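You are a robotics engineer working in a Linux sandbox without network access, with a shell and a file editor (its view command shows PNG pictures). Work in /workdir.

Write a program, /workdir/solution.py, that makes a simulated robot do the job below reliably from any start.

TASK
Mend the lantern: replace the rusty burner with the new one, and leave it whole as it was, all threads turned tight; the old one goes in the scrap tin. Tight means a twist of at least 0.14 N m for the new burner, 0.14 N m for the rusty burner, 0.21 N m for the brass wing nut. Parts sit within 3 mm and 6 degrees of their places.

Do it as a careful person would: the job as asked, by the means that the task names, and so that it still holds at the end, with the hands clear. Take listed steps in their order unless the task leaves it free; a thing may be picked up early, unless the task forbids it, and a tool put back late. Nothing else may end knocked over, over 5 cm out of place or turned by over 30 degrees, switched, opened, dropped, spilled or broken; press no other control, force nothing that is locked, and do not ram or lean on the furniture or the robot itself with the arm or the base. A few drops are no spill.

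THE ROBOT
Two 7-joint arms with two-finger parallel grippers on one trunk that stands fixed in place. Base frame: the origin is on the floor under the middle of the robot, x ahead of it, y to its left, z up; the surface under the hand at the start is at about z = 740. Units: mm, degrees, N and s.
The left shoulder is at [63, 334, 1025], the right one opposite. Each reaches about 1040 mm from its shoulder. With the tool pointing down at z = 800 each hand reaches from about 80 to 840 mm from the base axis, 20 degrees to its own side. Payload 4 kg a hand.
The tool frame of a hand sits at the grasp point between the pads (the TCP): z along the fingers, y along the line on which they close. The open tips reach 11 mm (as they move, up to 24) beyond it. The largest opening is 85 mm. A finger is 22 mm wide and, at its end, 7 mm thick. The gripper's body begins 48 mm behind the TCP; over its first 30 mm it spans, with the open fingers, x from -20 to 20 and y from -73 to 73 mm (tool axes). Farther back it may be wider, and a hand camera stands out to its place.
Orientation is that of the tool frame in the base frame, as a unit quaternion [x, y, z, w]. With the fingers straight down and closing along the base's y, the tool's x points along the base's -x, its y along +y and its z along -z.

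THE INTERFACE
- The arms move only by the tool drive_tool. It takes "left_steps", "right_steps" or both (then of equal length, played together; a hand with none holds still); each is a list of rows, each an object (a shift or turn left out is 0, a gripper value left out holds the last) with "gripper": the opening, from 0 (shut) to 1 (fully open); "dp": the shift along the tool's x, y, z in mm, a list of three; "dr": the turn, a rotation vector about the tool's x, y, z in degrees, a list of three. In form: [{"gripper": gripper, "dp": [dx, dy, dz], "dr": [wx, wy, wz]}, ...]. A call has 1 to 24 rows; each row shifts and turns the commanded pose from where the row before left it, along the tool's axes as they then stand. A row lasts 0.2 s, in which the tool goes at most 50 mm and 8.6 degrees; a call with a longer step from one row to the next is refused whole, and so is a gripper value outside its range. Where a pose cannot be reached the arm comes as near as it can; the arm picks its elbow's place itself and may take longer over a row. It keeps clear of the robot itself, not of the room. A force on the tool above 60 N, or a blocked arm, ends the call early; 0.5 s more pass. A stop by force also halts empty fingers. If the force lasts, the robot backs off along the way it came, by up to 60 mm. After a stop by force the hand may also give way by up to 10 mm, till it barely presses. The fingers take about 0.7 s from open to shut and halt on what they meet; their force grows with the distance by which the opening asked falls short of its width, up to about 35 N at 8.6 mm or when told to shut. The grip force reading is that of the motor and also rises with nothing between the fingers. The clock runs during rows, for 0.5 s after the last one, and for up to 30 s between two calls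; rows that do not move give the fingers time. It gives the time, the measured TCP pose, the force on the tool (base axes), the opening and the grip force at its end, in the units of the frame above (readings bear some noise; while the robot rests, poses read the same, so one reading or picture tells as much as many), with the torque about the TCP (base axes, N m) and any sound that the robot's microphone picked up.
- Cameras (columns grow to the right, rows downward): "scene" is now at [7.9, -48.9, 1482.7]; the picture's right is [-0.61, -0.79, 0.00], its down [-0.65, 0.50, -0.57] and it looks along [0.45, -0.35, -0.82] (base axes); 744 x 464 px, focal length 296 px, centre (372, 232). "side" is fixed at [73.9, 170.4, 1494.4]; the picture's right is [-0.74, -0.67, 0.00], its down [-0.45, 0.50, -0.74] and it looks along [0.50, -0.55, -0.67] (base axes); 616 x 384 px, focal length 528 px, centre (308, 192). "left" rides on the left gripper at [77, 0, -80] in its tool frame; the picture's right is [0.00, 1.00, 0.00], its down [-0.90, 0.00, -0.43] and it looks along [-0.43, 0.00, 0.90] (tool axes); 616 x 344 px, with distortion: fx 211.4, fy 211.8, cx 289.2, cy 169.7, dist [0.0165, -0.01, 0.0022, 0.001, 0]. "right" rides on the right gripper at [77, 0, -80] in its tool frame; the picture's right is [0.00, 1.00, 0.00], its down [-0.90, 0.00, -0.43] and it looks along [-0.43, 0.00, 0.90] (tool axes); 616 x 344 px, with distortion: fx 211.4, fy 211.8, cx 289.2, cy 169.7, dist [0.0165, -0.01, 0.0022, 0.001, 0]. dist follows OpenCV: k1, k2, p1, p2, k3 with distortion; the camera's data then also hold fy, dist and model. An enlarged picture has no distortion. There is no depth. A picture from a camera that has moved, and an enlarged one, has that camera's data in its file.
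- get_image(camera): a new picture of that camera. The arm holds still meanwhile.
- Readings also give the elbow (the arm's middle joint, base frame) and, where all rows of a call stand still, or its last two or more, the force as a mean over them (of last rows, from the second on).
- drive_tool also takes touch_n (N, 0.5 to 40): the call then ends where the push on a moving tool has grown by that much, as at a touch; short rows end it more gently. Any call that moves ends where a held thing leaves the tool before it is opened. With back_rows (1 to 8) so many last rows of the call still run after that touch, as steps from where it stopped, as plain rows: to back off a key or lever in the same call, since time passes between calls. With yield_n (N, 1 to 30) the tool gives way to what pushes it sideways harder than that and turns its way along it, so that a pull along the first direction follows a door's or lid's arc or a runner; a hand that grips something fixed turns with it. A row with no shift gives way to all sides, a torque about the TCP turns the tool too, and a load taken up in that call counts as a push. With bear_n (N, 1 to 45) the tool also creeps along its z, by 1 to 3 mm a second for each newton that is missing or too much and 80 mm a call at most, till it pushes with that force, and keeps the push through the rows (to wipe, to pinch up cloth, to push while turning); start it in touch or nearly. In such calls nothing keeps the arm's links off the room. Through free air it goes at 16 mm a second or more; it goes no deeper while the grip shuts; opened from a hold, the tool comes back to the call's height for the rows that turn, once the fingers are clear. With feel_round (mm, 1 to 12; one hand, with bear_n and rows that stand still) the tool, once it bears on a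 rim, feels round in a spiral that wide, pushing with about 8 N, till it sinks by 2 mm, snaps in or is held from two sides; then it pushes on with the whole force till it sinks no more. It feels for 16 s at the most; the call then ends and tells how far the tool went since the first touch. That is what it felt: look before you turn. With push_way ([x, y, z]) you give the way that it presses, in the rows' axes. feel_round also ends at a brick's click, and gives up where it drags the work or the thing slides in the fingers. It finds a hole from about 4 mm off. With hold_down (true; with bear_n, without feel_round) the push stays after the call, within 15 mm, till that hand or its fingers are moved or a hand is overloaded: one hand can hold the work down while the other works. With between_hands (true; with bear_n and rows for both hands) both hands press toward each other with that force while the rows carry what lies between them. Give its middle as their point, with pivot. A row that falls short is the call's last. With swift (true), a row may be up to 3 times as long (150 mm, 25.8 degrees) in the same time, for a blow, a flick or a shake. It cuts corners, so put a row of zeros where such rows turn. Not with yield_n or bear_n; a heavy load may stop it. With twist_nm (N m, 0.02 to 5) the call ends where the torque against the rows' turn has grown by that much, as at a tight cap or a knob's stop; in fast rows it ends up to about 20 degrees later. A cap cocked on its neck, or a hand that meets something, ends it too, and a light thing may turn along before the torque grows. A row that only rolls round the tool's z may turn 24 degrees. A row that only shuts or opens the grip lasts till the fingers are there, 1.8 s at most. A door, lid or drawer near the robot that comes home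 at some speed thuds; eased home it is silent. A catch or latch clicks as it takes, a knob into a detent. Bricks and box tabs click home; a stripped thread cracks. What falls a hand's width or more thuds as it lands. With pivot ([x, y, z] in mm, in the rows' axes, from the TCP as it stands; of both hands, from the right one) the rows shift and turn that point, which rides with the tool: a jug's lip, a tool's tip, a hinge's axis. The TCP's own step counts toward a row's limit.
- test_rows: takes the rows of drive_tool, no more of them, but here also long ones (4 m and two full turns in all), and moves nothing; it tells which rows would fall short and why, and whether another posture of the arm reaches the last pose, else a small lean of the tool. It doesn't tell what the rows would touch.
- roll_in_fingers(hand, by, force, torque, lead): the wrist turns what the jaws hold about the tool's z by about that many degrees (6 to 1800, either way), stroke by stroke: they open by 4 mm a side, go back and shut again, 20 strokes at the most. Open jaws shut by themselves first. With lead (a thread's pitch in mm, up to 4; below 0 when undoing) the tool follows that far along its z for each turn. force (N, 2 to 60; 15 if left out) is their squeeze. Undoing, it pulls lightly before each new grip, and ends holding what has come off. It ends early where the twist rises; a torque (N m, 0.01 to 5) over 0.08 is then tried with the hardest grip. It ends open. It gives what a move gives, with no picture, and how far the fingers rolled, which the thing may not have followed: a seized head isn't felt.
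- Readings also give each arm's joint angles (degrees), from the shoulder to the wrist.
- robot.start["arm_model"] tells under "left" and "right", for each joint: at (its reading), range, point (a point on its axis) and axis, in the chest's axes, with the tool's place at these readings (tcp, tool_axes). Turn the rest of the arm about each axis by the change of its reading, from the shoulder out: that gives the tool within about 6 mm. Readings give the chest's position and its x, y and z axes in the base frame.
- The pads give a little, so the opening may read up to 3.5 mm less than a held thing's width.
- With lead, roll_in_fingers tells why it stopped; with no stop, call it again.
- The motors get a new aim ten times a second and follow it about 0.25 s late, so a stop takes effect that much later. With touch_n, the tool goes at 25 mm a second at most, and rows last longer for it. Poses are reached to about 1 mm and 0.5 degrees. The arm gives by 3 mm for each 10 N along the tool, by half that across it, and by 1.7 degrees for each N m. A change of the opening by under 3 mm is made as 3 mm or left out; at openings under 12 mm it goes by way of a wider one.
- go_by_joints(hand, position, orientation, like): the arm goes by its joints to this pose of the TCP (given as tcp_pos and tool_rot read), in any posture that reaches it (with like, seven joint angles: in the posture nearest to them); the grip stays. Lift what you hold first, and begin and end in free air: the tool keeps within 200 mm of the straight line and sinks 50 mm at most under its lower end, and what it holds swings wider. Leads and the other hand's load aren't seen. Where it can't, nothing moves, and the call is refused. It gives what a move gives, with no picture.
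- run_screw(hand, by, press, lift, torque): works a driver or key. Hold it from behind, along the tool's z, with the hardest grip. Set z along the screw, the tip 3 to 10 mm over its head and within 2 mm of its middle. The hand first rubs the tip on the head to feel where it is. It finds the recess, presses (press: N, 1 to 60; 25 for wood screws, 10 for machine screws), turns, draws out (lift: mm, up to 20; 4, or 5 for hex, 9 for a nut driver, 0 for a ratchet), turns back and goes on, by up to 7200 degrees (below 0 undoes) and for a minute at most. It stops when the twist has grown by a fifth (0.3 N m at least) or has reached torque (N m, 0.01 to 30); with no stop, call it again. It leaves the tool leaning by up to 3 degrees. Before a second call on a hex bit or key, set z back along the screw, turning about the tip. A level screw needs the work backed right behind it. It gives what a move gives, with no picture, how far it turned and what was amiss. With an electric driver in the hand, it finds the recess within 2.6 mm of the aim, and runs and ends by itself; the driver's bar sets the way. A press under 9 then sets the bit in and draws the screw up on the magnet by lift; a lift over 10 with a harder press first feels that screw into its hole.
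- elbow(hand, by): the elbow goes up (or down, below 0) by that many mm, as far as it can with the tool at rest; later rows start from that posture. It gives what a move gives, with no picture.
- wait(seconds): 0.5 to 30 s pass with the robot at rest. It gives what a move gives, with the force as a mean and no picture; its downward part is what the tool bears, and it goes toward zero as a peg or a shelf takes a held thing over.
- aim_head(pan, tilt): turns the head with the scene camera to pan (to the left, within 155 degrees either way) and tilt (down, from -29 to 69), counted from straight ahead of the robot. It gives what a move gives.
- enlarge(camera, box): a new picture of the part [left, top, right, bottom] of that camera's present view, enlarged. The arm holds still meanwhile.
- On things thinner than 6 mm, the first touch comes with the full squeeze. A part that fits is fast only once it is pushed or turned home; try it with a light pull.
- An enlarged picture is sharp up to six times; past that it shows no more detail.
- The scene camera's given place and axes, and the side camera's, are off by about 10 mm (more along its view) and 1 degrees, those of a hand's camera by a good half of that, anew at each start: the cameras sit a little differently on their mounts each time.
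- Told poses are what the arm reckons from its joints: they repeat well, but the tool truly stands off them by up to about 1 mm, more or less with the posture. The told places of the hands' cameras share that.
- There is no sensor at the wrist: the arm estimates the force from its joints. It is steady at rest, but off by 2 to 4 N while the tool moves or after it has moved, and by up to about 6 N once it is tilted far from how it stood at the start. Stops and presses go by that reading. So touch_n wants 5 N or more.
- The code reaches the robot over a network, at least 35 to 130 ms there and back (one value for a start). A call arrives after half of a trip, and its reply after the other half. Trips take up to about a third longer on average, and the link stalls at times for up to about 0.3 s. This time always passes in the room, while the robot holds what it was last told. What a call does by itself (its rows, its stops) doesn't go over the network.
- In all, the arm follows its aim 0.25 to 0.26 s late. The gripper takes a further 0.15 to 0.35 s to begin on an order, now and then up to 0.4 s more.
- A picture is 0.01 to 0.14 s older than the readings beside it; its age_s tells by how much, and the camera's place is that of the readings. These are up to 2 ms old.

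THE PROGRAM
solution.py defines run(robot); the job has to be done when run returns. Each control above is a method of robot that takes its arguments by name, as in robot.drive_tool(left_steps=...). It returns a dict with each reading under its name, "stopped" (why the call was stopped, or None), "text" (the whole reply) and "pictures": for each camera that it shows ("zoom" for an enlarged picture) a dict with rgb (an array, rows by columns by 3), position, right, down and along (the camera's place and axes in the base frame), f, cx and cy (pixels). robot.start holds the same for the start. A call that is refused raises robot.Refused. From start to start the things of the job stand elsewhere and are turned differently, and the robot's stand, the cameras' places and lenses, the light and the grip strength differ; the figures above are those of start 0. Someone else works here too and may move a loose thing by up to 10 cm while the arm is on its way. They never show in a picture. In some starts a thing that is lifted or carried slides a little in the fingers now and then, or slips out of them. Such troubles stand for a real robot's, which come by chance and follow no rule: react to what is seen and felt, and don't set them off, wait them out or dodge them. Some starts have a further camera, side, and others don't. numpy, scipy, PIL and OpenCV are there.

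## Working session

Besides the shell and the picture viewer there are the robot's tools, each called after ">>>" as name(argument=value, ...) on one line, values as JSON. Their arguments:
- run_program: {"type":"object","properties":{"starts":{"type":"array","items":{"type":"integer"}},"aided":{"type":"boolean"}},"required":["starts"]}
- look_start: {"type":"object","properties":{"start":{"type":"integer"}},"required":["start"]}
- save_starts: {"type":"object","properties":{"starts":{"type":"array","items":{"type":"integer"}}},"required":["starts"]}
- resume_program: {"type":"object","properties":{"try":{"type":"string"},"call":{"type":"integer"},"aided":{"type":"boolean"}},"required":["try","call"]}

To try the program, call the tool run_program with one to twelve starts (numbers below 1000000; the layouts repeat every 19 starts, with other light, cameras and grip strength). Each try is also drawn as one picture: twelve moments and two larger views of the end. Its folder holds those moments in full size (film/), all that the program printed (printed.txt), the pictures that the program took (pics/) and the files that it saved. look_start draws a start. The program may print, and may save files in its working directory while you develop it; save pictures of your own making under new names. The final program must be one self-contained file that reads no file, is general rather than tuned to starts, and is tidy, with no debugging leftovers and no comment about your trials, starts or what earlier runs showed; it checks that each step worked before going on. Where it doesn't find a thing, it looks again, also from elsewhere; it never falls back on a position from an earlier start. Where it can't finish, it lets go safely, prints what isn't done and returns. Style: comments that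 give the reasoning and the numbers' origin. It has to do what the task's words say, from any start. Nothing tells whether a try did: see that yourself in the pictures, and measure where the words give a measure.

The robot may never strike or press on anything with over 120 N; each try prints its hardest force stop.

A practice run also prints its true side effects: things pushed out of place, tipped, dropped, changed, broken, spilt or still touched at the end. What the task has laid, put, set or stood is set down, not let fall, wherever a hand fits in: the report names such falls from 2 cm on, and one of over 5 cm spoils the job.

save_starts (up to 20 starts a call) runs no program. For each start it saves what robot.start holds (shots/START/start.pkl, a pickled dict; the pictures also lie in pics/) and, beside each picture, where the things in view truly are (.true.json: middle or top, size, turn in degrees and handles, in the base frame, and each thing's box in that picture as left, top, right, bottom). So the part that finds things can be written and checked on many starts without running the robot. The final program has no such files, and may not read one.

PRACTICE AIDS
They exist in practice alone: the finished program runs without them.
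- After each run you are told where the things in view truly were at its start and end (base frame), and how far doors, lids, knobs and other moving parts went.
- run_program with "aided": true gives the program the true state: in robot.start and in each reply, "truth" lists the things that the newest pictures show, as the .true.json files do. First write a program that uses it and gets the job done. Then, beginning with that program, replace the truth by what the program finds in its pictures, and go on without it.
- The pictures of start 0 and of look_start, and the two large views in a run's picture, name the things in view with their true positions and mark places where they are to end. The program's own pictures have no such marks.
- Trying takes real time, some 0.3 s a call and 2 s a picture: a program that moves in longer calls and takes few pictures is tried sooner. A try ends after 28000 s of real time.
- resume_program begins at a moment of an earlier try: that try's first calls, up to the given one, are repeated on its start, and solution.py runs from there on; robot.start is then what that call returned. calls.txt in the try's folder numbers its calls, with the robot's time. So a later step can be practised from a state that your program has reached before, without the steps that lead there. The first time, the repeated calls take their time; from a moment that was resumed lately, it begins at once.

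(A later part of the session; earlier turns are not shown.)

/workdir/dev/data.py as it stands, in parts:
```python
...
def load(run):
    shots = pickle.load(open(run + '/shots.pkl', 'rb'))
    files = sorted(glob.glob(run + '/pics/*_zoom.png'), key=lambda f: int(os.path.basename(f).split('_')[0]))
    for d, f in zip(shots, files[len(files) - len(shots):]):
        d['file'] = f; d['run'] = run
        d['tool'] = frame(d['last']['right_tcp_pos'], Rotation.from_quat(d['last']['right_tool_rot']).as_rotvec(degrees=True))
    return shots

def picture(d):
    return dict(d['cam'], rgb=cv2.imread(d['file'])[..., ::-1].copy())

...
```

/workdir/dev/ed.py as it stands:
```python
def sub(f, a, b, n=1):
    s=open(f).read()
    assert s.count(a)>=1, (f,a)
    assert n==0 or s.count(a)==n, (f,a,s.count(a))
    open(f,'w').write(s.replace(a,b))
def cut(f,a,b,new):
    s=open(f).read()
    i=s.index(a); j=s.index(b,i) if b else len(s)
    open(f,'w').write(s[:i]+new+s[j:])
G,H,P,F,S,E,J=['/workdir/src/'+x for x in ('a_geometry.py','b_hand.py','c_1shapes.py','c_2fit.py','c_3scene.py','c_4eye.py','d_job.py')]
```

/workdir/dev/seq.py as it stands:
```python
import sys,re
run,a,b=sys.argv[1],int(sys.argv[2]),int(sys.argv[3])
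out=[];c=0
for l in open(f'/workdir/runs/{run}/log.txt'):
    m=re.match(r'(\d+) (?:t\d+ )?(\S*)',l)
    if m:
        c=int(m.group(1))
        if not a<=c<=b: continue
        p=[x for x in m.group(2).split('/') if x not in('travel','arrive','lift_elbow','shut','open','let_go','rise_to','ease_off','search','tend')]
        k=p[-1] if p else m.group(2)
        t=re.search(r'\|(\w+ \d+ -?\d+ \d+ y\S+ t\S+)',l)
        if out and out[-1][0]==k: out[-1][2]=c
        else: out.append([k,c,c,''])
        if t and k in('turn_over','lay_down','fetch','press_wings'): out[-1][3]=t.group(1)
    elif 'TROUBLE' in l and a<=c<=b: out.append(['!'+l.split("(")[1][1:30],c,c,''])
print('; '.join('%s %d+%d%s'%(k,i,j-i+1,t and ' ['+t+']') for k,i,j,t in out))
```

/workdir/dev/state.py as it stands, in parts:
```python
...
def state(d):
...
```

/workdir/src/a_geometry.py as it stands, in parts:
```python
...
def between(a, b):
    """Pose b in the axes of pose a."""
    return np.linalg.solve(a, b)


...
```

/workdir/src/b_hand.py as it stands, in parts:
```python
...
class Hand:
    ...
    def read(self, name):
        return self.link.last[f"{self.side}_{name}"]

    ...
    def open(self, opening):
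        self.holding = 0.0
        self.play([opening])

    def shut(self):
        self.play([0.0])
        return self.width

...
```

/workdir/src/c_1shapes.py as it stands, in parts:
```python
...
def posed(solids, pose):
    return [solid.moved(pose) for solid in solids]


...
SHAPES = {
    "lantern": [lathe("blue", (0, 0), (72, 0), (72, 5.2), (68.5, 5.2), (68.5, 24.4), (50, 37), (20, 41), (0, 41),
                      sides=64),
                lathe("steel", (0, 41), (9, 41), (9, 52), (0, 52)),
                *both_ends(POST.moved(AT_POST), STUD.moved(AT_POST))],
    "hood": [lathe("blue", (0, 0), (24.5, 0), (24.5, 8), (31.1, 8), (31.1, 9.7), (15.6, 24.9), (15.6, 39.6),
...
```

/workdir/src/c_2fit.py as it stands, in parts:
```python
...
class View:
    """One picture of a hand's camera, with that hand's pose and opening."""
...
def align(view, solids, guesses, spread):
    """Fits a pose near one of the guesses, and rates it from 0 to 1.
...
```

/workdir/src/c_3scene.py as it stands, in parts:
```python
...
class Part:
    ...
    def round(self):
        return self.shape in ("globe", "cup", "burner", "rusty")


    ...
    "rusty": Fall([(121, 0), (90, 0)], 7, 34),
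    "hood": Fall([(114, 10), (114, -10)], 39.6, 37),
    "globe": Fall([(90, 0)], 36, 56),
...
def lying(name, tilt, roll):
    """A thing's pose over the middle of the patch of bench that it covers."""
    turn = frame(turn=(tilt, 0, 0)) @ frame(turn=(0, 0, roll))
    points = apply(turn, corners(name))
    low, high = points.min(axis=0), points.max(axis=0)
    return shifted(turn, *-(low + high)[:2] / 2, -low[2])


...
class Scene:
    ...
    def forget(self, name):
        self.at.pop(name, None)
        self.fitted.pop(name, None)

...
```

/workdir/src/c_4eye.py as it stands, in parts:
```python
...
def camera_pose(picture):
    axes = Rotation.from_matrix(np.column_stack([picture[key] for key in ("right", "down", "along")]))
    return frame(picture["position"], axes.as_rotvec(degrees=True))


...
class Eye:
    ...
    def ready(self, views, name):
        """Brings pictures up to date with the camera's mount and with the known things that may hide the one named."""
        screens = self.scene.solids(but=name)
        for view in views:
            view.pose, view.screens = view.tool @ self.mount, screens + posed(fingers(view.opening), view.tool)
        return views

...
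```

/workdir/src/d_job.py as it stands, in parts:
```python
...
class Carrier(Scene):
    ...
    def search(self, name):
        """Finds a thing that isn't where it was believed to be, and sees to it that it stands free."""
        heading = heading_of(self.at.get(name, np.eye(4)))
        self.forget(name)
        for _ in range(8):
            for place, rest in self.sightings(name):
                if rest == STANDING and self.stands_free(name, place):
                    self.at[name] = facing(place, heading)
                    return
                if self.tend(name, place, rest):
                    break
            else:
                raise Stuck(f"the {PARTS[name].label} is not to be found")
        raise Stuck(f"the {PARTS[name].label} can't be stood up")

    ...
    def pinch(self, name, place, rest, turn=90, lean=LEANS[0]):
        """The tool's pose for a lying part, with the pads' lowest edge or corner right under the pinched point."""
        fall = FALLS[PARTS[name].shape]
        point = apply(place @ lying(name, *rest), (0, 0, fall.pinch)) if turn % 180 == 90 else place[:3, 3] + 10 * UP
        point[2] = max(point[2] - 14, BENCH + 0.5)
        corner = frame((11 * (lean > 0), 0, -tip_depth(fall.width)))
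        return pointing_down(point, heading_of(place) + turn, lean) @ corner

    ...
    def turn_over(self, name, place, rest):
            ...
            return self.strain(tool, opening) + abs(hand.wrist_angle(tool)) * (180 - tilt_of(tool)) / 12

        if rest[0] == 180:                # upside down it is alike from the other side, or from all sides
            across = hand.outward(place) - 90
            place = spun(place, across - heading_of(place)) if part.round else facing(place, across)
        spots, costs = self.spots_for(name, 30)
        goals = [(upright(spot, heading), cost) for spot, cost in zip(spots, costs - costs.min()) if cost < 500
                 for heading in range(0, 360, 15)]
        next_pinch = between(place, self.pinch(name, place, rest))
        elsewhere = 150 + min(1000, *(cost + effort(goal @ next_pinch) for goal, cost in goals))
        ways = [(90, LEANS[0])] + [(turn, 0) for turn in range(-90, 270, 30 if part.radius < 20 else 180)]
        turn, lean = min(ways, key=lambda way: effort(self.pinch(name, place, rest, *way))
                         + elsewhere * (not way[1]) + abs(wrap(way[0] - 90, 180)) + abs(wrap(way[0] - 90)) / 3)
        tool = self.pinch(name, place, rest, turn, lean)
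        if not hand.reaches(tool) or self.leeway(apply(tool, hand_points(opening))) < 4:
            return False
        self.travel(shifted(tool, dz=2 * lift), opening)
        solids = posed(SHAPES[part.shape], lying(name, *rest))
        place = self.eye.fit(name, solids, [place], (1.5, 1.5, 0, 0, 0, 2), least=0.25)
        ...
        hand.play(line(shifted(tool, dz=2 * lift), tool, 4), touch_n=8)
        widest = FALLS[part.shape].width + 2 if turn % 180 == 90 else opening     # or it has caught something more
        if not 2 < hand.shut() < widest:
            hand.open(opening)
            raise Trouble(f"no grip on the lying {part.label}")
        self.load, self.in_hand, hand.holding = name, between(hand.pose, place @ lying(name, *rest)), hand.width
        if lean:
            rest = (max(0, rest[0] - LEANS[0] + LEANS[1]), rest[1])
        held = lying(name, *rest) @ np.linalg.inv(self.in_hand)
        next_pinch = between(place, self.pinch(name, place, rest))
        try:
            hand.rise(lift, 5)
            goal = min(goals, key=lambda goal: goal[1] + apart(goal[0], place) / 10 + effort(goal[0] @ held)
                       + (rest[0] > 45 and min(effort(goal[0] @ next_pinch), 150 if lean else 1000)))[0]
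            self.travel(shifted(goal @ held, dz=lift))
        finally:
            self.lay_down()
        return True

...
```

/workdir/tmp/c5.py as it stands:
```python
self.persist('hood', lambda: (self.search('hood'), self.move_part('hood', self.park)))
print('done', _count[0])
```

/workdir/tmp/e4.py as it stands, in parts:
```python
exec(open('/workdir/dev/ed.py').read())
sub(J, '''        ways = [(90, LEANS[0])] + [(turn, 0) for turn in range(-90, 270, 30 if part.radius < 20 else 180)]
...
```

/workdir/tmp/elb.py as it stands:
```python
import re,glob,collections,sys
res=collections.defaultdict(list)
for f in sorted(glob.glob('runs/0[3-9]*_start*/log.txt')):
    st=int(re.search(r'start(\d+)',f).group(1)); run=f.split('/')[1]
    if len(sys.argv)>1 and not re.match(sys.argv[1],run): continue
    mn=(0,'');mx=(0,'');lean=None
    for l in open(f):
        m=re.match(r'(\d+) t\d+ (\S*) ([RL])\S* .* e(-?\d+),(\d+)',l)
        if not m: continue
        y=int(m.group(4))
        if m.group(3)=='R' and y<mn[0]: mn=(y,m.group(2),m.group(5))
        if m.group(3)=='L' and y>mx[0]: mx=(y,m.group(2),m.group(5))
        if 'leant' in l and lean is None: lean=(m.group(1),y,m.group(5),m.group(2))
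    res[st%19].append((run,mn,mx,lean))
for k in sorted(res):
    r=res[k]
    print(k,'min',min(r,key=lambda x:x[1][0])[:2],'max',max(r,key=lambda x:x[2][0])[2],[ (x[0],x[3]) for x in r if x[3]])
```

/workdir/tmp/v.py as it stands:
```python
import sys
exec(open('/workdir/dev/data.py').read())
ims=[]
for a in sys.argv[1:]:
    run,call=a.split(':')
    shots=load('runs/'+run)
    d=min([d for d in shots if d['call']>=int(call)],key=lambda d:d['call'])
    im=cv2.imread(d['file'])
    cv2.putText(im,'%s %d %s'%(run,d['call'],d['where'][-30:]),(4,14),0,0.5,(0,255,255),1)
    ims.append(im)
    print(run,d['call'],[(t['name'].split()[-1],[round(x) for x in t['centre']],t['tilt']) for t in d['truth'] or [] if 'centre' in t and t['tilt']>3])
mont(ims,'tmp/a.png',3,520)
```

```bash
cd /workdir && grep "fit tend/turn_over" runs/063_start133/log.txt; cat dev/data.py | head -60; python tmp/v.py 063_start133:307 063_start133:296 063_start133:426
```

```text
   # fit tend/turn_over hood r0.35 at [389.2 -509.7 740.0] d[1.0 0.4 -0.0 | -0.0 0.0 0.3] err 0.2 -5.7 h4.6 (t110 z707)
   # fit tend/turn_over hood r0.24 at [568.3 -630.1 740.0] d[0.2 -0.5 -0.0 | 0.0 0.0 -1.3] err 3.3 -3.1 h2.9 (t110 z707)
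   # fit tend/turn_over hood r0.24 at [568.4 -630.0 740.0] d[-0.2 -1.2 -0.0 | 0.0 0.0 -2.1] err 3.4 -3.0 h2.8 (t110 z707)
   # fit tend/turn_over hood r0.23 at [568.1 -629.0 740.0] d[-0.9 -1.4 -0.0 | 0.0 -0.0 -0.3] err 3.1 -2.0 h3.9 (t110 z707)
   # fit tend/turn_over hood r0.25 at [568.5 -629.9 740.0] d[0.2 -1.4 -0.0 | 0.0 0.0 -0.6] err 3.5 -2.9 h2.8 (t110 z707)
   # fit tend/turn_over hood r0.25 at [568.4 -630.1 740.0] d[-0.4 -1.2 -0.0 | 0.0 -0.0 -2.0] err 3.4 -3.1 h2.9 (t110 z707)
   # fit tend/turn_over hood r0.25 at [568.2 -630.0 740.0] d[0.5 -1.7 -0.0 | 0.0 0.0 -0.4] err 3.2 -3.0 h2.8 (t110 z707)
   # fit tend/turn_over hood r0.27 at [570.4 -630.2 740.0] d[-0.9 -0.1 0.0 | -0.0 -0.0 -1.8] err 5.4 -3.2 h2.6 (t110 z707)
import sys, glob, pickle, os
import numpy as np, cv2
os.chdir('/workdir')
for f in ['src/a_geometry.py', 'src/b_hand.py'] + sorted(glob.glob('src/c_*.py')) + ['src/d_job.py']:
    exec(compile(open(f).read(), f, 'exec'), globals())
TN = {"nut": "wing nut", "hood": "lantern hood", "globe": "glass globe", "cup": "globe cup", "rusty": "rusty burner",
      "burner": "new burner", "lantern": "lantern tank", "tin": "scrap tin"}

def load(run):
    shots = pickle.load(open(run + '/shots.pkl', 'rb'))
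    files = sorted(glob.glob(run + '/pics/*_zoom.png'), key=lambda f: int(os.path.basename(f).split('_')[0]))
    for d, f in zip(shots, files[len(files) - len(shots):]):
        d['file'] = f; d['run'] = run
        d['tool'] = frame(d['last']['right_tcp_pos'], Rotation.from_quat(d['last']['right_tool_rot']).as_rotvec(degrees=True))
    return shots

def picture(d):
    return dict(d['cam'], rgb=cv2.imread(d['file'])[..., ::-1].copy())

def trues(d, shape):
    return [upright(t['centre'], t['yaw'], t['foot_top_z'][0]) for t in d['truth'] or [] if TN[shape] in t['name'] and 'centre' in t]

def true(d, shape, near=None):
    c = trues(d, shape)
    if not c: return None
    if near is not None:
        c.sort(key=lambda p: apart(p, near))
        return spun(c[0], 180 * round((heading_of(near) - heading_of(c[0])) / 180))
    return c[0]

def mont(ims, out, cols, W=None):
    if W: ims = [cv2.resize(i, (W, int(i.shape[0] * W / i.shape[1])), interpolation=cv2.INTER_AREA if W < i.shape[1] else cv2.INTER_CUBIC) for i in ims]
    H = max(i.shape[0] for i in ims); W = max(i.shape[1] for i in ims)
    ims = [np.pad(i, ((0, H - i.shape[0]), (0, W - i.shape[1]), (0, 0))) for i in ims]
    ims += [np.zeros_like(ims[0])] * (-len(ims) % cols)
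    cv2.imwrite(out, np.vstack([np.hstack(ims[i:i + cols]) for i in range(0, len(ims), cols)]))
RUNS = sorted(glob.glob('runs/031_*') + glob.glob('runs/034_*'))
MOUNT = frame((77, 0, -80), (-19.97, -19.99, 88.3))
def told(d):
    c = d['cam']; C = np.eye(4)
    C[:3, :3] = Rotation.from_matrix(np.column_stack([c['right'], c['down'], c['along']])).as_matrix()
    tool = C @ np.linalg.inv(MOUNT); tool[:3, 3] = d['last']['right_tcp_pos']
    return tool
def view(d, mount=MOUNT):
    tool = told(d)
    v = View(picture(d), tool, d['last']['right_width'])
    v.pose, v.screens = tool @ mount, posed(fingers(d['last']['right_width']), tool); v.raw = picture(d)['rgb']
    return v
def draw(v, sets, scale=1, reach=None):
    im = cv2.resize(v.raw[..., ::-1].copy(), None, fx=scale, fy=scale, interpolation=cv2.INTER_CUBIC)
    for (pts, ac), col in sets:
        if not len(pts): continue
        for p in (v.project(pts) + 0.5) * scale - 0.5:
            cv2.circle(im, (int(p[0] * 16), int(p[1] * 16)), 10, col, -1, cv2.LINE_AA, 4)
    return im
def whole(pose, names=('near nut', 'far nut', 'hood', 'globe', 'cup', 'rusty')):
    return posed(SHAPES['lantern'] + [s for n in names for s in posed(SHAPES[PARTS[n].shape], frame(PARTS[n].seat))], pose)
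063_start133 307 [('hood', [565, -627, 759], 110)]
063_start133 296 [('hood', [565, -627, 759], 110)]
063_start133 429 [('hood', [565, -627, 759], 110)]
```

View /workdir/tmp/a.png

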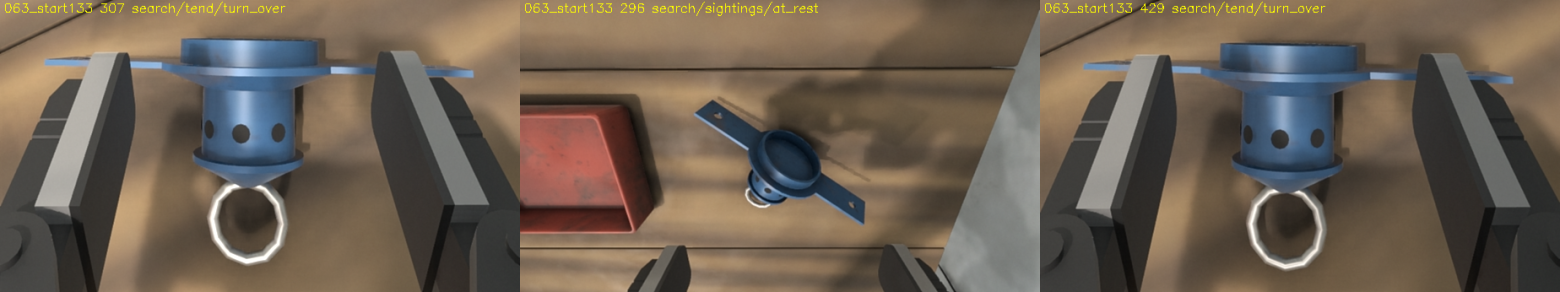

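```bash
cd /workdir && cat > tmp/h2.py <<'EOF'
exec(open('/workdir/dev/state.py').read())
ims=[]
for run in ['063_start133','061_start137','061_start139','061_start140']:
  n=0
  for d in load('runs/'+run):
    F=[f for f in d['fits'] if f[0]=='hood']
    tr=[t for t in d['truth'] or [] if 'hood' in t['name']]
    if not F or not tr or tr[0]['tilt']<50 or not d['where'].endswith(('turn_over','at_rest')): continue
    n+=1
    if n>4: break
    s,e=state(d)
    v=View(picture(d),camera_pose(d['cam'])@np.linalg.inv(d['more']['eye.told']),d['last']['right_width']); v.tool[:3,3]=d['tool'][:3,3]
    e.ready([v],'hood')
    place=max(F,key=lambda f:f[2])[1]
    R=[]
    for tilt in (104,107,110,112,114):
        for roll in (-10,-7,-4,0,4,7,10):
            R.append((round(align(v,posed(SHAPES['hood'],lying('hood',tilt,roll)),[place],(2,2,0,0,0,2))[1],2),tilt,roll))
    print(run,d['call'],d['where'][-10:],tr[0]['tilt'],round(max(f[2] for f in F),2),sorted(R)[::-1][:5])
EOF
python tmp/h2.py
```

```text
063_start133 283 gs/at_rest 110 0.42 [(0.54, 110, 10), (0.54, 110, 7), (0.5, 110, 4), (0.48, 112, 7), (0.46, 112, 10)]
063_start133 285 /turn_over 110 0.35 [(0.48, 110, 10), (0.47, 110, 7), (0.39, 112, 7), (0.37, 110, 4), (0.36, 112, 10)]
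063_start133 296 gs/at_rest 110 0.46 [(0.57, 110, 10), (0.57, 110, 7), (0.52, 112, 7), (0.51, 112, 10), (0.5, 107, 10)]
063_start133 307 /turn_over 110 0.24 [(0.35, 110, 4), (0.34, 110, 10), (0.34, 110, 7), (0.34, 110, 0), (0.34, 110, -4)]
061_start139 375 gs/at_rest 53 0.29 [(0.2, 114, 4), (0.19, 112, -7), (0.19, 110, 4), (0.18, 114, 7), (0.18, 114, 0)]
061_start139 416 gs/at_rest 53 0.3 [(0.19, 114, 7), (0.19, 114, 4), (0.19, 114, 0), (0.19, 112, 10), (0.19, 110, 7)]
061_start140 400 gs/at_rest 111 0.44 [(0.47, 112, -10), (0.46, 112, -7), (0.46, 110, -10), (0.44, 114, -10), (0.44, 112, -4)]
061_start140 421 /turn_over 111 0.33 [(0.33, 114, -7), (0.33, 114, -10), (0.33, 112, -10), (0.31, 110, -4), (0.31, 110, -10)]
061_start140 433 gs/at_rest 111 0.43 [(0.58, 110, -4), (0.56, 110, -7), (0.53, 112, -4), (0.51, 112, -7), (0.5, 110, 0)]
061_start140 444 /turn_over 111 0.27 [(0.35, 112, 7), (0.35, 112, 4), (0.35, 112, 0), (0.34, 112, 10), (0.34, 112, -4)]
```

```bash
cd /workdir && python - <<'EOF'
exec(open('/workdir/dev/ed.py').read())
sub(S,"[(114, 10), (114, -10)]","[(110, 8), (110, -8)]")
sub(J,'''        self.forget(name)
        for _ in range(8):''','''        self.forget(name)
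        for _ in range(10):''')
sub(J,'''        held = lying(name, *rest) @ np.linalg.inv(self.in_hand)
        next_pinch = between(place, self.pinch(name, place, rest))
''','''            next_pinch = between(place, self.pinch(name, place, rest))
        held = lying(name, *rest) @ np.linalg.inv(self.in_hand)
''')
EOF
sed -n 424,430p src/d_job.py; python dev/mk.py real runs/061_start133 278 tmp/c5.py
```

```text
        self.load, self.in_hand, hand.holding = name, between(hand.pose, place @ lying(name, *rest)), hand.width
        if lean:
            rest = (max(0, rest[0] - LEANS[0] + LEANS[1]), rest[1])
            next_pinch = between(place, self.pinch(name, place, rest))
        held = lying(name, *rest) @ np.linalg.inv(self.in_hand)
        try:
            hand.rise(lift, 5)
```

>>> resume_program(try="061_start133", call=278, aided=true)

```text
start 133: the program ran to its end; ended at 658 s after 71 calls; force stops 0; side effects: none; picture: runs/064_start133/film.png
truly, at the start (base frame, mm): lantern tank middle [519.0, -271.0, 820.0], turned -95.0 degrees; globe cup middle [519.0, -271.0, 805.0], turned -95.0 degrees; glass globe middle [519.0, -271.0, 842.0], turned -95.0 degrees; lantern hood middle [519.0, -271.0, 913.0], turned -95.0 degrees; new burner middle [530.0, -48.0, 759.0], turned -162.0 degrees; brass wing nut middle [524.0, -211.0, 896.0], turned -95.0 degrees; brass wing nut middle [514.0, -331.0, 896.0], turned -95.0 degrees; rusty burner middle [519.0, -271.0, 802.0], turned -95.0 degrees; scrap tin top [575.0, -450.0, 744.0], turned -90.0 degrees; scrap tin middle [575.0, -450.0, 757.0], turned -90.0 degrees
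truly, at the end (base frame, mm): lantern tank middle [541.0, -142.0, 820.0], turned -15.0 degrees; globe cup middle [540.0, -142.0, 805.0], turned -15.0 degrees; glass globe middle [540.0, -142.0, 842.0], turned -15.0 degrees; lantern hood middle [401.0, -500.0, 777.0], turned -15.0 degrees; new burner middle [362.0, -335.0, 759.0], turned 164.0 degrees; brass wing nut middle [370.0, -59.0, 750.0], turned -60.0 degrees; brass wing nut middle [371.0, -159.0, 750.0], turned -15.0 degrees; rusty burner middle [541.0, -142.0, 802.0], turned -15.0 degrees; scrap tin top [575.0, -450.0, 744.0], turned -90.0 degrees; scrap tin middle [575.0, -450.0, 757.0], turned -90.0 degrees; fork bracket middle [510.0, 292.0, 802.0], turned -90.0 degrees; fork bracket middle [585.0, 292.0, 802.0], turned -90.0 degrees; lantern leaflet middle [835.0, -544.0, 873.0], turned -96.0 degrees
done 349
```

```bash
cd /workdir && python dev/seq.py 064_start133 278 550; python tmp/elb.py '064_.*'; grep "tend/turn_over/travel" runs/064_start133/log.txt | cut -c1-150 | tail -14
```

```text
sightings 279+4; at_rest 283+1; turn_over 284+6 [hood 566 -627 799 y59 t108]; lay_down 290+2 [hood 567 -627 759 y59 t110]; sightings 292+4; at_rest 296+1; turn_over 297+24 [hood 354 -505 823 y69 t14]; lay_down 321+2 [hood 359 -510 777 y64 t0]; sightings 323+7; at_rest 330+1; pick_up 331+7; on_bench 338+1; close_on 339+3; pick_up 342+1; set_down 343+1; in_hand 344+1; set_down 345+4; on_bench 349+1
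0 min ('064_start133', (-552, 'search/tend/turn_over', '1239')) max (0, '') []
284 t560 tend/turn_over/travel R10 [387.8 -501.6 849.4] b-76 F[-1 -0 0] Tz-0.01 w53.2 J13,-9,39,-39 e-392,1405 L-2 |hood 389 -504 759 y11 t110 |tank 5
289 t572 tend/turn_over/travel R9 [562.9 -626.8 807.1] b-30 F[1 1 -1] Tz-0.07 w37.2 J-1,1,57,-0 e-504,1291 L-1 |hood 566 -627 799 y59 t108 |tank 541 -
297 t587 tend/turn_over/travel R3 [575.5 -632.8 865.2] b-5 F[-0 -0 -1] Tz-0.05 w53.2 J-10,2,49,25 e-511,1334 L-2 |hood 567 -627 759 y59 t110 |tank 541
299 t590 tend/turn_over/travel R3 [567.3 -628.3 864.5] b-13 F[0 -0 2] Tz0.09 w53.2 J-14,-4,20,26 e-510,1365 L-2 |hood 567 -627 759 y59 t110 |tank 541 
301 t592 tend/turn_over/travel R3 [560.1 -623.9 865.3] b-21 F[-1 -2 -0] Tz0.16 w53.2 J-22,-7,-13,24 e-526,1366 L-2 |hood 567 -627 759 y59 t110 |tank 5
303 t594 tend/turn_over/travel R3 [552.0 -620.1 865.5] b-29 F[-3 -0 0] Tz0.26 w53.2 J-7,0,-51,5 e-503,1342 L-2 |hood 567 -627 759 y59 t110 |tank 541 -
305 t596 tend/turn_over/travel R1 [552.7 -619.5 848.0] b-29 F[-2 2 0] Tz0.09 w53.2 J-7,0,-54,6 e-512,1325 L-1 |hood 567 -627 759 y59 t110 |tank 541 -1
311 t608 tend/turn_over/travel R3 [511.2 -596.8 822.2] b-28 F[-2 -1 0] Tz0.20 w37.2 J-5,-1,-21,5 e-478,1367 L-2 |hood 524 -603 810 y62 t90 |tank 541 -
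313 t610 tend/turn_over/travel R3 [472.3 -574.2 845.1] b-29 F[1 -1 -1] Tz0.05 w37.2 J0,-2,18,5 e-437,1395 L-1 |hood 481 -578 829 y64 t70 |tank 541 -14
315 t612 tend/turn_over/travel R3 [424.1 -546.8 839.4] b-30 F[-0 -1 -2] Tz0.07 w37.2 J3,-2,51,3 e-450,1372 L-1 |hood 426 -547 821 y67 t46 |tank 541 -1
317 t614 tend/turn_over/travel R3 [377.1 -519.5 838.9] b-30 F[-0 2 -1] Tz0.07 w37.2 J3,-1,77,2 e-478,1321 L-1 |hood 372 -516 821 y68 t22 |tank 541 -14
319 t616 tend/turn_over/travel R1 [361.4 -510.3 839.5] b-30 F[0 1 -0] Tz0.11 w37.2 J3,-1,84,2 e-487,1300 L-1 |hood 354 -505 823 y69 t14 |tank 541 -142
```

```bash
cd /workdir && INJ=0.0018 SEED=5 W="{'near':4,'nut':0.8,'hood':0.3,'globe':0.3,'cup':0.3,'lantern':0.1,'burner':2,'rusty':2}" python dev/mk.py real
```

```text
(no output)
```

>>> run_program(starts=[141,142,143,144,145,146,147,148,149,150], aided=true)

```text
start 141: the program ran to its end; ended at 1170 s after 624 calls; force stops 0; side effects: none; picture: runs/065_start141/film.png
truly, at the start (base frame, mm): lantern tank middle [516.0, -273.0, 820.0], turned -72.0 degrees; globe cup middle [516.0, -273.0, 805.0], turned -72.0 degrees; glass globe middle [516.0, -273.0, 842.0], turned -72.0 degrees; lantern hood middle [516.0, -273.0, 913.0], turned -72.0 degrees; new burner middle [676.0, -110.0, 759.0], turned 75.0 degrees; brass wing nut middle [497.0, -216.0, 896.0], turned -72.0 degrees; brass wing nut middle [535.0, -330.0, 896.0], turned -72.0 degrees; rusty burner middle [516.0, -273.0, 802.0], turned -72.0 degrees; scrap tin top [625.0, -450.0, 744.0], turned -90.0 degrees; scrap tin middle [625.0, -450.0, 757.0], turned -90.0 degrees; fork bracket middle [560.0, 292.0, 802.0], turned -90.0 degrees; fork bracket middle [635.0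, 292.0, 802.0], turned -90.0 degrees
truly, at the end (base frame, mm): lantern tank middle [517.0, -273.0, 820.0], turned -72.0 degrees; globe cup middle [516.0, -274.0, 805.0], turned -66.0 degrees; glass globe middle [516.0, -273.0, 842.0], turned -65.0 degrees; lantern hood middle [516.0, -273.0, 913.0], turned -71.0 degrees; new burner middle [517.0, -273.0, 802.0], turned -109.0 degrees; brass wing nut middle [498.0, -216.0, 896.0], turned 41.0 degrees; brass wing nut middle [536.0, -330.0, 896.0], turned 28.0 degrees; rusty burner middle [626.0, -449.0, 763.0], turned 171.0 degrees; scrap tin top [625.0, -450.0, 744.0], turned -90.0 degrees; fork bracket middle [560.0, 292.0, 802.0], turned -90.0 degrees; scrap tin middle [625.0, -450.0, 757.0], turned -90.0 degrees; fork bracket middle [635.0, 292.0, 802.0], turned -90.0 degrees
DROP 191 hood park/set_down/travel/_drop 448 -412 812
! 191 the part slipped out of the fingers
DROP 476 far nut refit/put_on/travel/_drop 417 -242 783
! 476 the part slipped out of the fingers
! 508 the part slipped out of the fingers
The lantern is whole again with the new burner in it, and the rusty one is in the scrap tin.

start 142: the program ran to its end; ended at 1104 s after 553 calls; force stops 0; side effects: none; picture: runs/065_start142/film.png
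truly, at the start (base frame, mm): lantern tank middle [641.0, -156.0, 820.0], turned -130.0 degrees; globe cup middle [641.0, -156.0, 805.0], turned -130.0 degrees; glass globe middle [641.0, -156.0, 842.0], turned -130.0 degrees; lantern hood middle [641.0, -156.0, 913.0], turned -130.0 degrees; new burner middle [500.0, 49.0, 759.0], turned -82.0 degrees; brass wing nut middle [680.0, -111.0, 896.0], turned -130.0 degrees; brass wing nut middle [602.0, -202.0, 896.0], turned -130.0 degrees; rusty burner middle [641.0, -156.0, 802.0], turned -130.0 degrees; scrap tin top [575.0, -400.0, 744.0], turned -90.0 degrees; scrap tin middle [575.0, -400.0, 757.0], turned -90.0 degrees; lantern leaflet middle [787.0, -512.0, 873.0], turned -95.0 degrees
truly, at the end (base frame, mm): lantern tank middle [641.0, -157.0, 820.0], turned -130.0 degrees; globe cup middle [642.0, -157.0, 805.0], turned -129.0 degrees; glass globe middle [641.0, -156.0, 842.0], turned -124.0 degrees; lantern hood middle [641.0, -157.0, 913.0], turned -130.0 degrees; new burner middle [641.0, -157.0, 802.0], turned -147.0 degrees; brass wing nut middle [679.0, -111.0, 896.0], turned -32.0 degrees; brass wing nut middle [603.0, -203.0, 896.0], turned -28.0 degrees; rusty burner middle [576.0, -399.0, 763.0], turned -12.0 degrees; scrap tin top [575.0, -400.0, 744.0], turned -90.0 degrees; fork bracket middle [510.0, 342.0, 802.0], turned -90.0 degrees; fork bracket middle [585.0, 342.0, 802.0], turned -90.0 degrees; scrap tin middle [575.0, -400.0, 757.0], turned -90.0 degrees; lantern leaflet middle [787.0, -512.0, 873.0], turned -95.0 degrees
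! 62 the part has slid a long way in the fingers
! 379 the part has slid a long way in the fingers
The lantern is whole again with the new burner in it, and the rusty one is in the scrap tin.

start 143: the program ran to its end; ended at 1084 s after 515 calls; force stops 0; side effects: none; picture: runs/065_start143/film.png
truly, at the start (base frame, mm): lantern tank middle [723.0, -153.0, 820.0], turned -12.0 degrees; globe cup middle [723.0, -153.0, 805.0], turned -12.0 degrees; glass globe middle [723.0, -153.0, 842.0], turned -12.0 degrees; lantern hood middle [723.0, -153.0, 913.0], turned -12.0 degrees; new burner middle [681.0, 55.0, 759.0], turned 151.0 degrees; brass wing nut middle [665.0, -141.0, 896.0], turned -12.0 degrees; brass wing nut middle [782.0, -165.0, 896.0], turned -12.0 degrees; rusty burner middle [723.0, -153.0, 802.0], turned -12.0 degrees; scrap tin top [675.0, -400.0, 744.0], turned -90.0 degrees; scrap tin middle [675.0, -400.0, 757.0], turned -90.0 degrees
truly, at the end (base frame, mm): lantern tank middle [723.0, -153.0, 820.0], turned -11.0 degrees; globe cup middle [723.0, -153.0, 805.0], turned -12.0 degrees; glass globe middle [723.0, -153.0, 842.0], turned -12.0 degrees; lantern hood middle [723.0, -153.0, 913.0], turned -11.0 degrees; new burner middle [723.0, -153.0, 802.0], turned 90.0 degrees; brass wing nut middle [664.0, -141.0, 896.0], turned 70.0 degrees; brass wing nut middle [782.0, -165.0, 896.0], turned 56.0 degrees; rusty burner middle [676.0, -399.0, 763.0], turned 169.0 degrees; scrap tin top [675.0, -400.0, 744.0], turned -90.0 degrees; scrap tin middle [675.0, -400.0, 757.0], turned -90.0 degrees; fork bracket middle [610.0, 342.0, 802.0], turned -90.0 degrees; fork bracket middle [685.0, 343.0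, 802.0], turned -90.0 degrees
DROP 281 new refit/put_on/travel/_drop 567 -236 829
! 281 the part slipped out of the fingers
The lantern is whole again with the new burner in it, and the rusty one is in the scrap tin.

start 144: the program ran to its end; ended at 1073 s after 520 calls; force stops 0; side effects: none; picture: runs/065_start144/film.png
truly, at the start (base frame, mm): lantern tank middle [478.0, -89.0, 820.0], turned -84.0 degrees; globe cup middle [478.0, -89.0, 805.0], turned -84.0 degrees; glass globe middle [478.0, -89.0, 842.0], turned -84.0 degrees; lantern hood middle [478.0, -89.0, 913.0], turned -84.0 degrees; new burner middle [511.0, 48.0, 759.0], turned -74.0 degrees; brass wing nut middle [472.0, -30.0, 896.0], turned -84.0 degrees; brass wing nut middle [485.0, -149.0, 896.0], turned -84.0 degrees; rusty burner middle [478.0, -89.0, 802.0], turned -84.0 degrees; scrap tin top [662.0, -250.0, 744.0], turned 30.0 degrees; scrap tin middle [662.0, -250.0, 757.0], turned 30.0 degrees
truly, at the end (base frame, mm): lantern tank middle [478.0, -88.0, 820.0], turned -84.0 degrees; globe cup middle [478.0, -88.0, 805.0], turned -83.0 degrees; glass globe middle [478.0, -88.0, 842.0], turned -76.0 degrees; lantern hood middle [479.0, -88.0, 913.0], turned -84.0 degrees; new burner middle [478.0, -88.0, 802.0], turned 150.0 degrees; brass wing nut middle [471.0, -29.0, 896.0], turned 27.0 degrees; brass wing nut middle [484.0, -148.0, 896.0], turned 33.0 degrees; rusty burner middle [662.0, -250.0, 763.0], turned 108.0 degrees; scrap tin top [662.0, -250.0, 744.0], turned 30.0 degrees; fork bracket middle [510.0, 342.0, 802.0], turned -90.0 degrees; fork bracket middle [585.0, 342.0, 802.0], turned -90.0 degrees; scrap tin middle [662.0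, -250.0, 757.0], turned 30.0 degrees
DROP 55 new park/set_down/_drop 451 -270 763
! 55 the part slipped out of the fingers
The lantern is whole again with the new burner in it, and the rusty one is in the scrap tin.

start 145: the program ran to its end; ended at 1186 s after 596 calls; force stops 0; side effects: none; picture: runs/065_start145/film.png
truly, at the start (base frame, mm): lantern tank middle [494.0, -187.0, 820.0], turned -93.0 degrees; globe cup middle [494.0, -187.0, 805.0], turned -93.0 degrees; glass globe middle [494.0, -187.0, 842.0], turned -93.0 degrees; lantern hood middle [494.0, -187.0, 913.0], turned -93.0 degrees; new burner middle [751.0, 56.0, 759.0], turned 134.0 degrees; brass wing nut middle [498.0, -127.0, 896.0], turned -93.0 degrees; brass wing nut middle [491.0, -247.0, 896.0], turned -93.0 degrees; rusty burner middle [494.0, -187.0, 802.0], turned -93.0 degrees; scrap tin top [575.0, -400.0, 744.0], turned -90.0 degrees; scrap tin middle [575.0, -400.0, 757.0], turned -90.0 degrees
truly, at the end (base frame, mm): lantern tank middle [494.0, -187.0, 820.0], turned -93.0 degrees; globe cup middle [494.0, -187.0, 805.0], turned -80.0 degrees; glass globe middle [494.0, -187.0, 842.0], turned -81.0 degrees; lantern hood middle [493.0, -187.0, 913.0], turned -93.0 degrees; new burner middle [494.0, -187.0, 802.0], turned -63.0 degrees; brass wing nut middle [497.0, -127.0, 896.0], turned -165.0 degrees; brass wing nut middle [491.0, -247.0, 896.0], turned 17.0 degrees; rusty burner middle [576.0, -400.0, 763.0], turned 167.0 degrees; scrap tin top [575.0, -400.0, 744.0], turned -90.0 degrees; fork bracket middle [510.0, 342.0, 802.0], turned -90.0 degrees; scrap tin middle [575.0, -400.0, 757.0], turned -90.0 degrees; fork bracket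 middle [585.0, 342.0, 802.0], turned -90.0 degrees; lantern leaflet middle [858.0, -316.0, 873.0], turned -83.0 degrees
! 52 the part slipped out of the fingers
! 84 the part slipped out of the fingers
DROP 152 near nut park/set_down/travel/_drop 398 -77 839
! 152 the part slipped out of the fingers
DROP 474 near nut refit/put_on/_drop 484 -121 925
! 474 the part slipped out of the fingers
The lantern is whole again with the new burner in it, and the rusty one is in the scrap tin.

start 146: the program ran to its end; ended at 1162 s after 560 calls; force stops 0; side effects: none; picture: runs/065_start146/film.png
truly, at the start (base frame, mm): lantern tank middle [481.0, -70.0, 820.0], turned -165.0 degrees; globe cup middle [481.0, -70.0, 805.0], turned -165.0 degrees; glass globe middle [481.0, -70.0, 842.0], turned -165.0 degrees; lantern hood middle [481.0, -70.0, 913.0], turned -165.0 degrees; new burner middle [612.0, -110.0, 759.0], turned -58.0 degrees; brass wing nut middle [539.0, -55.0, 896.0], turned -165.0 degrees; brass wing nut middle [423.0, -85.0, 896.0], turned -165.0 degrees; rusty burner middle [481.0, -70.0, 802.0], turned -165.0 degrees; scrap tin top [604.0, -287.0, 744.0], turned -18.0 degrees; fork bracket middle [510.0, 342.0, 802.0], turned -90.0 degrees; fork bracket middle [585.0, 342.0, 802.0], turned -90.0 degrees
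truly, at the end (base frame, mm): lantern tank middle [481.0, -70.0, 820.0], turned -165.0 degrees; globe cup middle [482.0, -71.0, 805.0], turned -165.0 degrees; glass globe middle [481.0, -70.0, 842.0], turned -166.0 degrees; lantern hood middle [480.0, -69.0, 913.0], turned 15.0 degrees; new burner middle [481.0, -70.0, 802.0], turned -156.0 degrees; brass wing nut middle [539.0, -55.0, 896.0], turned -62.0 degrees; brass wing nut middle [423.0, -85.0, 896.0], turned -63.0 degrees; rusty burner middle [604.0, -287.0, 763.0], turned 61.0 degrees; scrap tin top [604.0, -287.0, 744.0], turned -18.0 degrees; fork bracket middle [510.0, 342.0, 802.0], turned -90.0 degrees; fork bracket middle [585.0, 342.0, 802.0], turned -90.0 degrees; scrap tin middle [604.0, -287.0, 757.0], turned -18.0 degrees
DROP 179 hood park/set_down/travel/_drop 506 -187 921
! 179 the part slipped out of the fingers
DROP 430 near nut refit/put_on/_drop 484 -77 925
! 430 the part slipped out of the fingers
The lantern is whole again with the new burner in it, and the rusty one is in the scrap tin.

start 147: the program ran to its end; ended at 1208 s after 606 calls; force stops 0; side effects: none; picture: runs/065_start147/film.png
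truly, at the start (base frame, mm): lantern tank middle [612.0, -139.0, 820.0], turned -47.0 degrees; globe cup middle [612.0, -139.0, 805.0], turned -47.0 degrees; glass globe middle [612.0, -139.0, 842.0], turned -47.0 degrees; lantern hood middle [612.0, -139.0, 913.0], turned -47.0 degrees; new burner middle [497.0, 25.0, 759.0], turned -131.0 degrees; brass wing nut middle [570.0, -95.0, 896.0], turned -47.0 degrees; brass wing nut middle [653.0, -182.0, 896.0], turned -47.0 degrees; rusty burner middle [612.0, -139.0, 802.0], turned -47.0 degrees; scrap tin top [575.0, -400.0, 744.0], turned -90.0 degrees; scrap tin middle [575.0, -400.0, 757.0], turned -90.0 degrees
truly, at the end (base frame, mm): lantern tank middle [611.0, -138.0, 820.0], turned -46.0 degrees; globe cup middle [611.0, -138.0, 805.0], turned -45.0 degrees; glass globe middle [611.0, -138.0, 842.0], turned -46.0 degrees; lantern hood middle [612.0, -138.0, 913.0], turned -46.0 degrees; new burner middle [611.0, -138.0, 802.0], turned 54.0 degrees; brass wing nut middle [570.0, -95.0, 896.0], turned 72.0 degrees; brass wing nut middle [653.0, -181.0, 896.0], turned -125.0 degrees; rusty burner middle [576.0, -399.0, 763.0], turned 169.0 degrees; scrap tin top [575.0, -400.0, 744.0], turned -90.0 degrees; fork bracket middle [510.0, 342.0, 802.0], turned -90.0 degrees; fork bracket middle [585.0, 342.0, 802.0], turned -90.0 degrees; scrap tin middle [575.0, -400.0, 757.0], turned -90.0 degrees; lantern leaflet middle [791.0, -476.0, 873.0], turned -92.0 degrees
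DROP 448 far nut refit/put_on/travel/_drop 594 -165 944
! 448 the part slipped out of the fingers
The lantern is whole again with the new burner in it, and the rusty one is in the scrap tin.

start 148: the program ran to its end; ended at 1057 s after 511 calls; force stops 0; side effects: none; picture: runs/065_start148/film.png
truly, at the start (base frame, mm): lantern tank middle [546.0, -243.0, 820.0], turned -14.0 degrees; globe cup middle [546.0, -243.0, 805.0], turned -14.0 degrees; glass globe middle [546.0, -243.0, 842.0], turned -14.0 degrees; lantern hood middle [546.0, -243.0, 913.0], turned -14.0 degrees; new burner middle [585.0, -15.0, 759.0], turned 102.0 degrees; brass wing nut middle [488.0, -227.0, 896.0], turned -14.0 degrees; brass wing nut middle [604.0, -258.0, 896.0], turned -14.0 degrees; rusty burner middle [546.0, -243.0, 802.0], turned -14.0 degrees; scrap tin top [625.0, -500.0, 744.0], turned -90.0 degrees; scrap tin middle [625.0, -500.0, 757.0], turned -90.0 degrees; fork bracket middle [560.0, 242.0, 802.0], turned -90.0 degrees
truly, at the end (base frame, mm): lantern tank middle [545.0, -243.0, 820.0], turned -14.0 degrees; globe cup middle [545.0, -243.0, 805.0], turned -15.0 degrees; glass globe middle [545.0, -243.0, 842.0], turned -14.0 degrees; lantern hood middle [545.0, -243.0, 913.0], turned -14.0 degrees; new burner middle [545.0, -243.0, 802.0], turned -57.0 degrees; brass wing nut middle [487.0, -228.0, 896.0], turned 68.0 degrees; brass wing nut middle [604.0, -258.0, 896.0], turned 84.0 degrees; rusty burner middle [625.0, -499.0, 763.0], turned 170.0 degrees; scrap tin top [625.0, -500.0, 744.0], turned -90.0 degrees; fork bracket middle [560.0, 242.0, 802.0], turned -90.0 degrees; fork bracket middle [635.0, 242.0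, 802.0], turned -90.0 degrees; scrap tin middle [625.0, -500.0, 757.0], turned -90.0 degrees; lantern leaflet middle [869.0, -502.0, 873.0], turned -89.0 degrees
The lantern is whole again with the new burner in it, and the rusty one is in the scrap tin.

start 149: the program ran to its end; ended at 1139 s after 549 calls; force stops 0; side effects: none; picture: runs/065_start149/film.png
truly, at the start (base frame, mm): lantern tank middle [644.0, -142.0, 820.0], turned -117.0 degrees; globe cup middle [644.0, -142.0, 805.0], turned -117.0 degrees; glass globe middle [644.0, -142.0, 842.0], turned -117.0 degrees; lantern hood middle [644.0, -142.0, 913.0], turned -117.0 degrees; new burner middle [457.0, -117.0, 759.0], turned -104.0 degrees; brass wing nut middle [671.0, -89.0, 896.0], turned -117.0 degrees; brass wing nut middle [616.0, -195.0, 896.0], turned -117.0 degrees; rusty burner middle [644.0, -142.0, 802.0], turned -117.0 degrees; scrap tin top [575.0, -400.0, 744.0], turned -90.0 degrees; fork bracket middle [510.0, 342.0, 802.0], turned -90.0 degrees
truly, at the end (base frame, mm): lantern tank middle [644.0, -142.0, 820.0], turned -117.0 degrees; globe cup middle [643.0, -141.0, 805.0], turned -115.0 degrees; glass globe middle [644.0, -141.0, 842.0], turned -117.0 degrees; lantern hood middle [645.0, -142.0, 913.0], turned -117.0 degrees; new burner middle [644.0, -142.0, 802.0], turned -169.0 degrees; brass wing nut middle [672.0, -88.0, 896.0], turned 162.0 degrees; brass wing nut middle [617.0, -195.0, 896.0], turned -8.0 degrees; rusty burner middle [575.0, -399.0, 763.0], turned -13.0 degrees; scrap tin top [575.0, -400.0, 744.0], turned -90.0 degrees; fork bracket middle [510.0, 342.0, 802.0], turned -90.0 degrees; fork bracket middle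 [585.0, 342.0, 802.0], turned -90.0 degrees; scrap tin middle [575.0, -400.0, 757.0], turned -90.0 degrees; lantern leaflet middle [862.0, -431.0, 873.0], turned -89.0 degrees
DROP 222 cup park/set_down/travel/_drop 522 -160 865
! 222 the part slipped out of the fingers
DROP 472 far nut refit/put_on/travel/_drop 533 -236 880
! 472 the part slipped out of the fingers
The lantern is whole again with the new burner in it, and the rusty one is in the scrap tin.

start 150: the program ran to its end; ended at 1033 s after 500 calls; force stops 0; side effects: none; picture: runs/065_start150/film.png
truly, at the start (base frame, mm): lantern tank middle [671.0, -79.0, 820.0], turned -93.0 degrees; globe cup middle [671.0, -79.0, 805.0], turned -93.0 degrees; glass globe middle [671.0, -79.0, 842.0], turned -93.0 degrees; lantern hood middle [671.0, -79.0, 913.0], turned -93.0 degrees; new burner middle [427.0, -110.0, 759.0], turned -85.0 degrees; brass wing nut middle [673.0, -19.0, 896.0], turned -93.0 degrees; brass wing nut middle [668.0, -139.0, 896.0], turned -93.0 degrees; rusty burner middle [671.0, -79.0, 802.0], turned -93.0 degrees; scrap tin top [575.0, -400.0, 744.0], turned -90.0 degrees; scrap tin middle [575.0, -400.0, 757.0], turned -90.0 degrees
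truly, at the end (base frame, mm): lantern tank middle [670.0, -78.0, 820.0], turned -92.0 degrees; globe cup middle [670.0, -78.0, 805.0], turned -92.0 degrees; glass globe middle [669.0, -78.0, 842.0], turned -92.0 degrees; lantern hood middle [670.0, -79.0, 913.0], turned -92.0 degrees; new burner middle [670.0, -78.0, 802.0], turned 55.0 degrees; brass wing nut middle [672.0, -18.0, 896.0], turned 3.0 degrees; brass wing nut middle [668.0, -138.0, 896.0], turned 16.0 degrees; rusty burner middle [576.0, -400.0, 763.0], turned 170.0 degrees; scrap tin top [575.0, -400.0, 744.0], turned -90.0 degrees; fork bracket middle [510.0, 342.0, 802.0], turned -90.0 degrees; fork bracket middle [585.0, 342.0, 802.0], turned -90.0 degrees; scrap tin middle [575.0, -400.0, 757.0], turned -90.0 degrees; lantern leaflet middle [818.0, -468.0, 873.0], turned -104.0 degrees
The lantern is whole again with the new burner in it, and the rusty one is in the scrap tin.
```

```bash
cd /workdir && grep -n "close_on/shut" runs/060_start132/log.txt | cut -c1-150 | sed -n 7,10p; cat > tmp/c6.py <<'EOF'
def yaw(r):
    c = [t for t in r.get('truth', []) if 'burner' in t['name'] and 'centre' in t and t['centre'][2] > 790]
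    return c[0]['yaw'] if c else None
def probe(tag, way, n, step):
    out = []
    for i in range(n):
        hand.roll(way * step, 0, step / 2)
        out.append('%.2f/%s' % (hand.read('wrist_torque')[2], yaw(hand.link.last)))
    print(tag, ' '.join(out))
hand.open(42)
probe('free out', 1, 6, 2)
hand.shut()
probe('held out', 1, 16, 2)
hand.open(42)
probe('free out', 1, 4, 2)
EOF
python dev/mk.py real runs/060_start132 326 tmp/c6.py
```

```text
269:228 t460 take_off/close_on/shut R1 [540.6 -144.1 823.3] b-46 F[0 0 3] Tz0.12 w54.4 J15,-13,50,-56 e-193,1337 L31 |burner 542 -143 802 y166 t0 |tan
302:255 t493 take_off/close_on/shut R1 [542.1 -144.8 816.5] b-46 F[-2 -1 2] Tz-0.09 w34.0 J14,-12,48,-56 e-196,1335 L32 |burner 543 -145 802 y166 t0 |
348:296 t575 pick_up/close_on/shut R1 [461.1 -290.5 767.4] b-15 F[-1 1 2] Tz0.09 w34.0 J2,-2,27,-19 e-304,1356 L32 |burner 461 -291 759 y109 t0 |tank 
397:339 t661 pick_up/close_on/shut R1 [370.3 -259.4 763.5] b-30 F[-1 1 1] Tz0.30 w54.4 J-1,3,16,-46 e-288,1375 L33 |cup 371 -260 747 y-179 t0 |tank 54
```

>>> resume_program(try="060_start132", call=326, aided=true)

```text
start 132: the program ran to its end; ended at 674 s after 29 calls; force stops 0; side effects: lantern tank is still touched; picture: runs/066_start132/film.png
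truly, at the start (base frame, mm): lantern tank middle [651.0, -242.0, 820.0], turned -102.0 degrees; globe cup middle [651.0, -242.0, 805.0], turned -102.0 degrees; glass globe middle [651.0, -242.0, 842.0], turned -102.0 degrees; lantern hood middle [651.0, -242.0, 913.0], turned -102.0 degrees; new burner middle [652.0, -47.0, 759.0], turned 108.0 degrees; brass wing nut middle [663.0, -184.0, 896.0], turned -102.0 degrees; brass wing nut middle [638.0, -301.0, 896.0], turned -102.0 degrees; rusty burner middle [651.0, -242.0, 802.0], turned -102.0 degrees; scrap tin top [625.0, -450.0, 744.0], turned -90.0 degrees; scrap tin middle [625.0, -450.0, 757.0], turned -90.0 degrees
truly, at the end (base frame, mm): lantern tank middle [542.0, -145.0, 820.0], turned 165.0 degrees; globe cup middle [370.0, -260.0, 746.0], turned -179.0 degrees; glass globe middle [380.0, -370.0, 781.0], turned -164.0 degrees; lantern hood middle [411.0, -501.0, 777.0], turned 165.0 degrees; new burner middle [542.0, -145.0, 802.0], turned 9.0 degrees; brass wing nut middle [371.0, -159.0, 750.0], turned 165.0 degrees; brass wing nut middle [371.0, -60.0, 750.0], turned 120.0 degrees; rusty burner middle [626.0, -450.0, 763.0], turned -13.0 degrees; scrap tin top [625.0, -450.0, 744.0], turned -90.0 degrees; scrap tin middle [625.0, -450.0, 757.0], turned -90.0 degrees; fork bracket middle [560.0, 292.0, 802.0], turned -90.0 degrees; fork bracket middle [635.0, 293.0, 802.0], turned -90.0 degrees
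free out -0.06/-18.0 -0.16/-18.0 0.01/-18.0 0.04/-18.0 -0.03/-18.0 -0.04/-18.0
held out -0.16/-18.0 -0.25/-18.0 -0.27/-16.0 -0.13/-15.0 -0.17/-13.0 -0.05/-11.0 -0.18/-9.0 -0.52/-7.0 -0.10/-5.0 -0.19/-3.0 -0.10/-1.0 -0.04/1.0 0.06/3.0 -0.13/5.0 0.07/7.0 -0.15/9.0
free out -0.01/9.0 0.19/9.0 -0.02/9.0 -0.03/9.0
```

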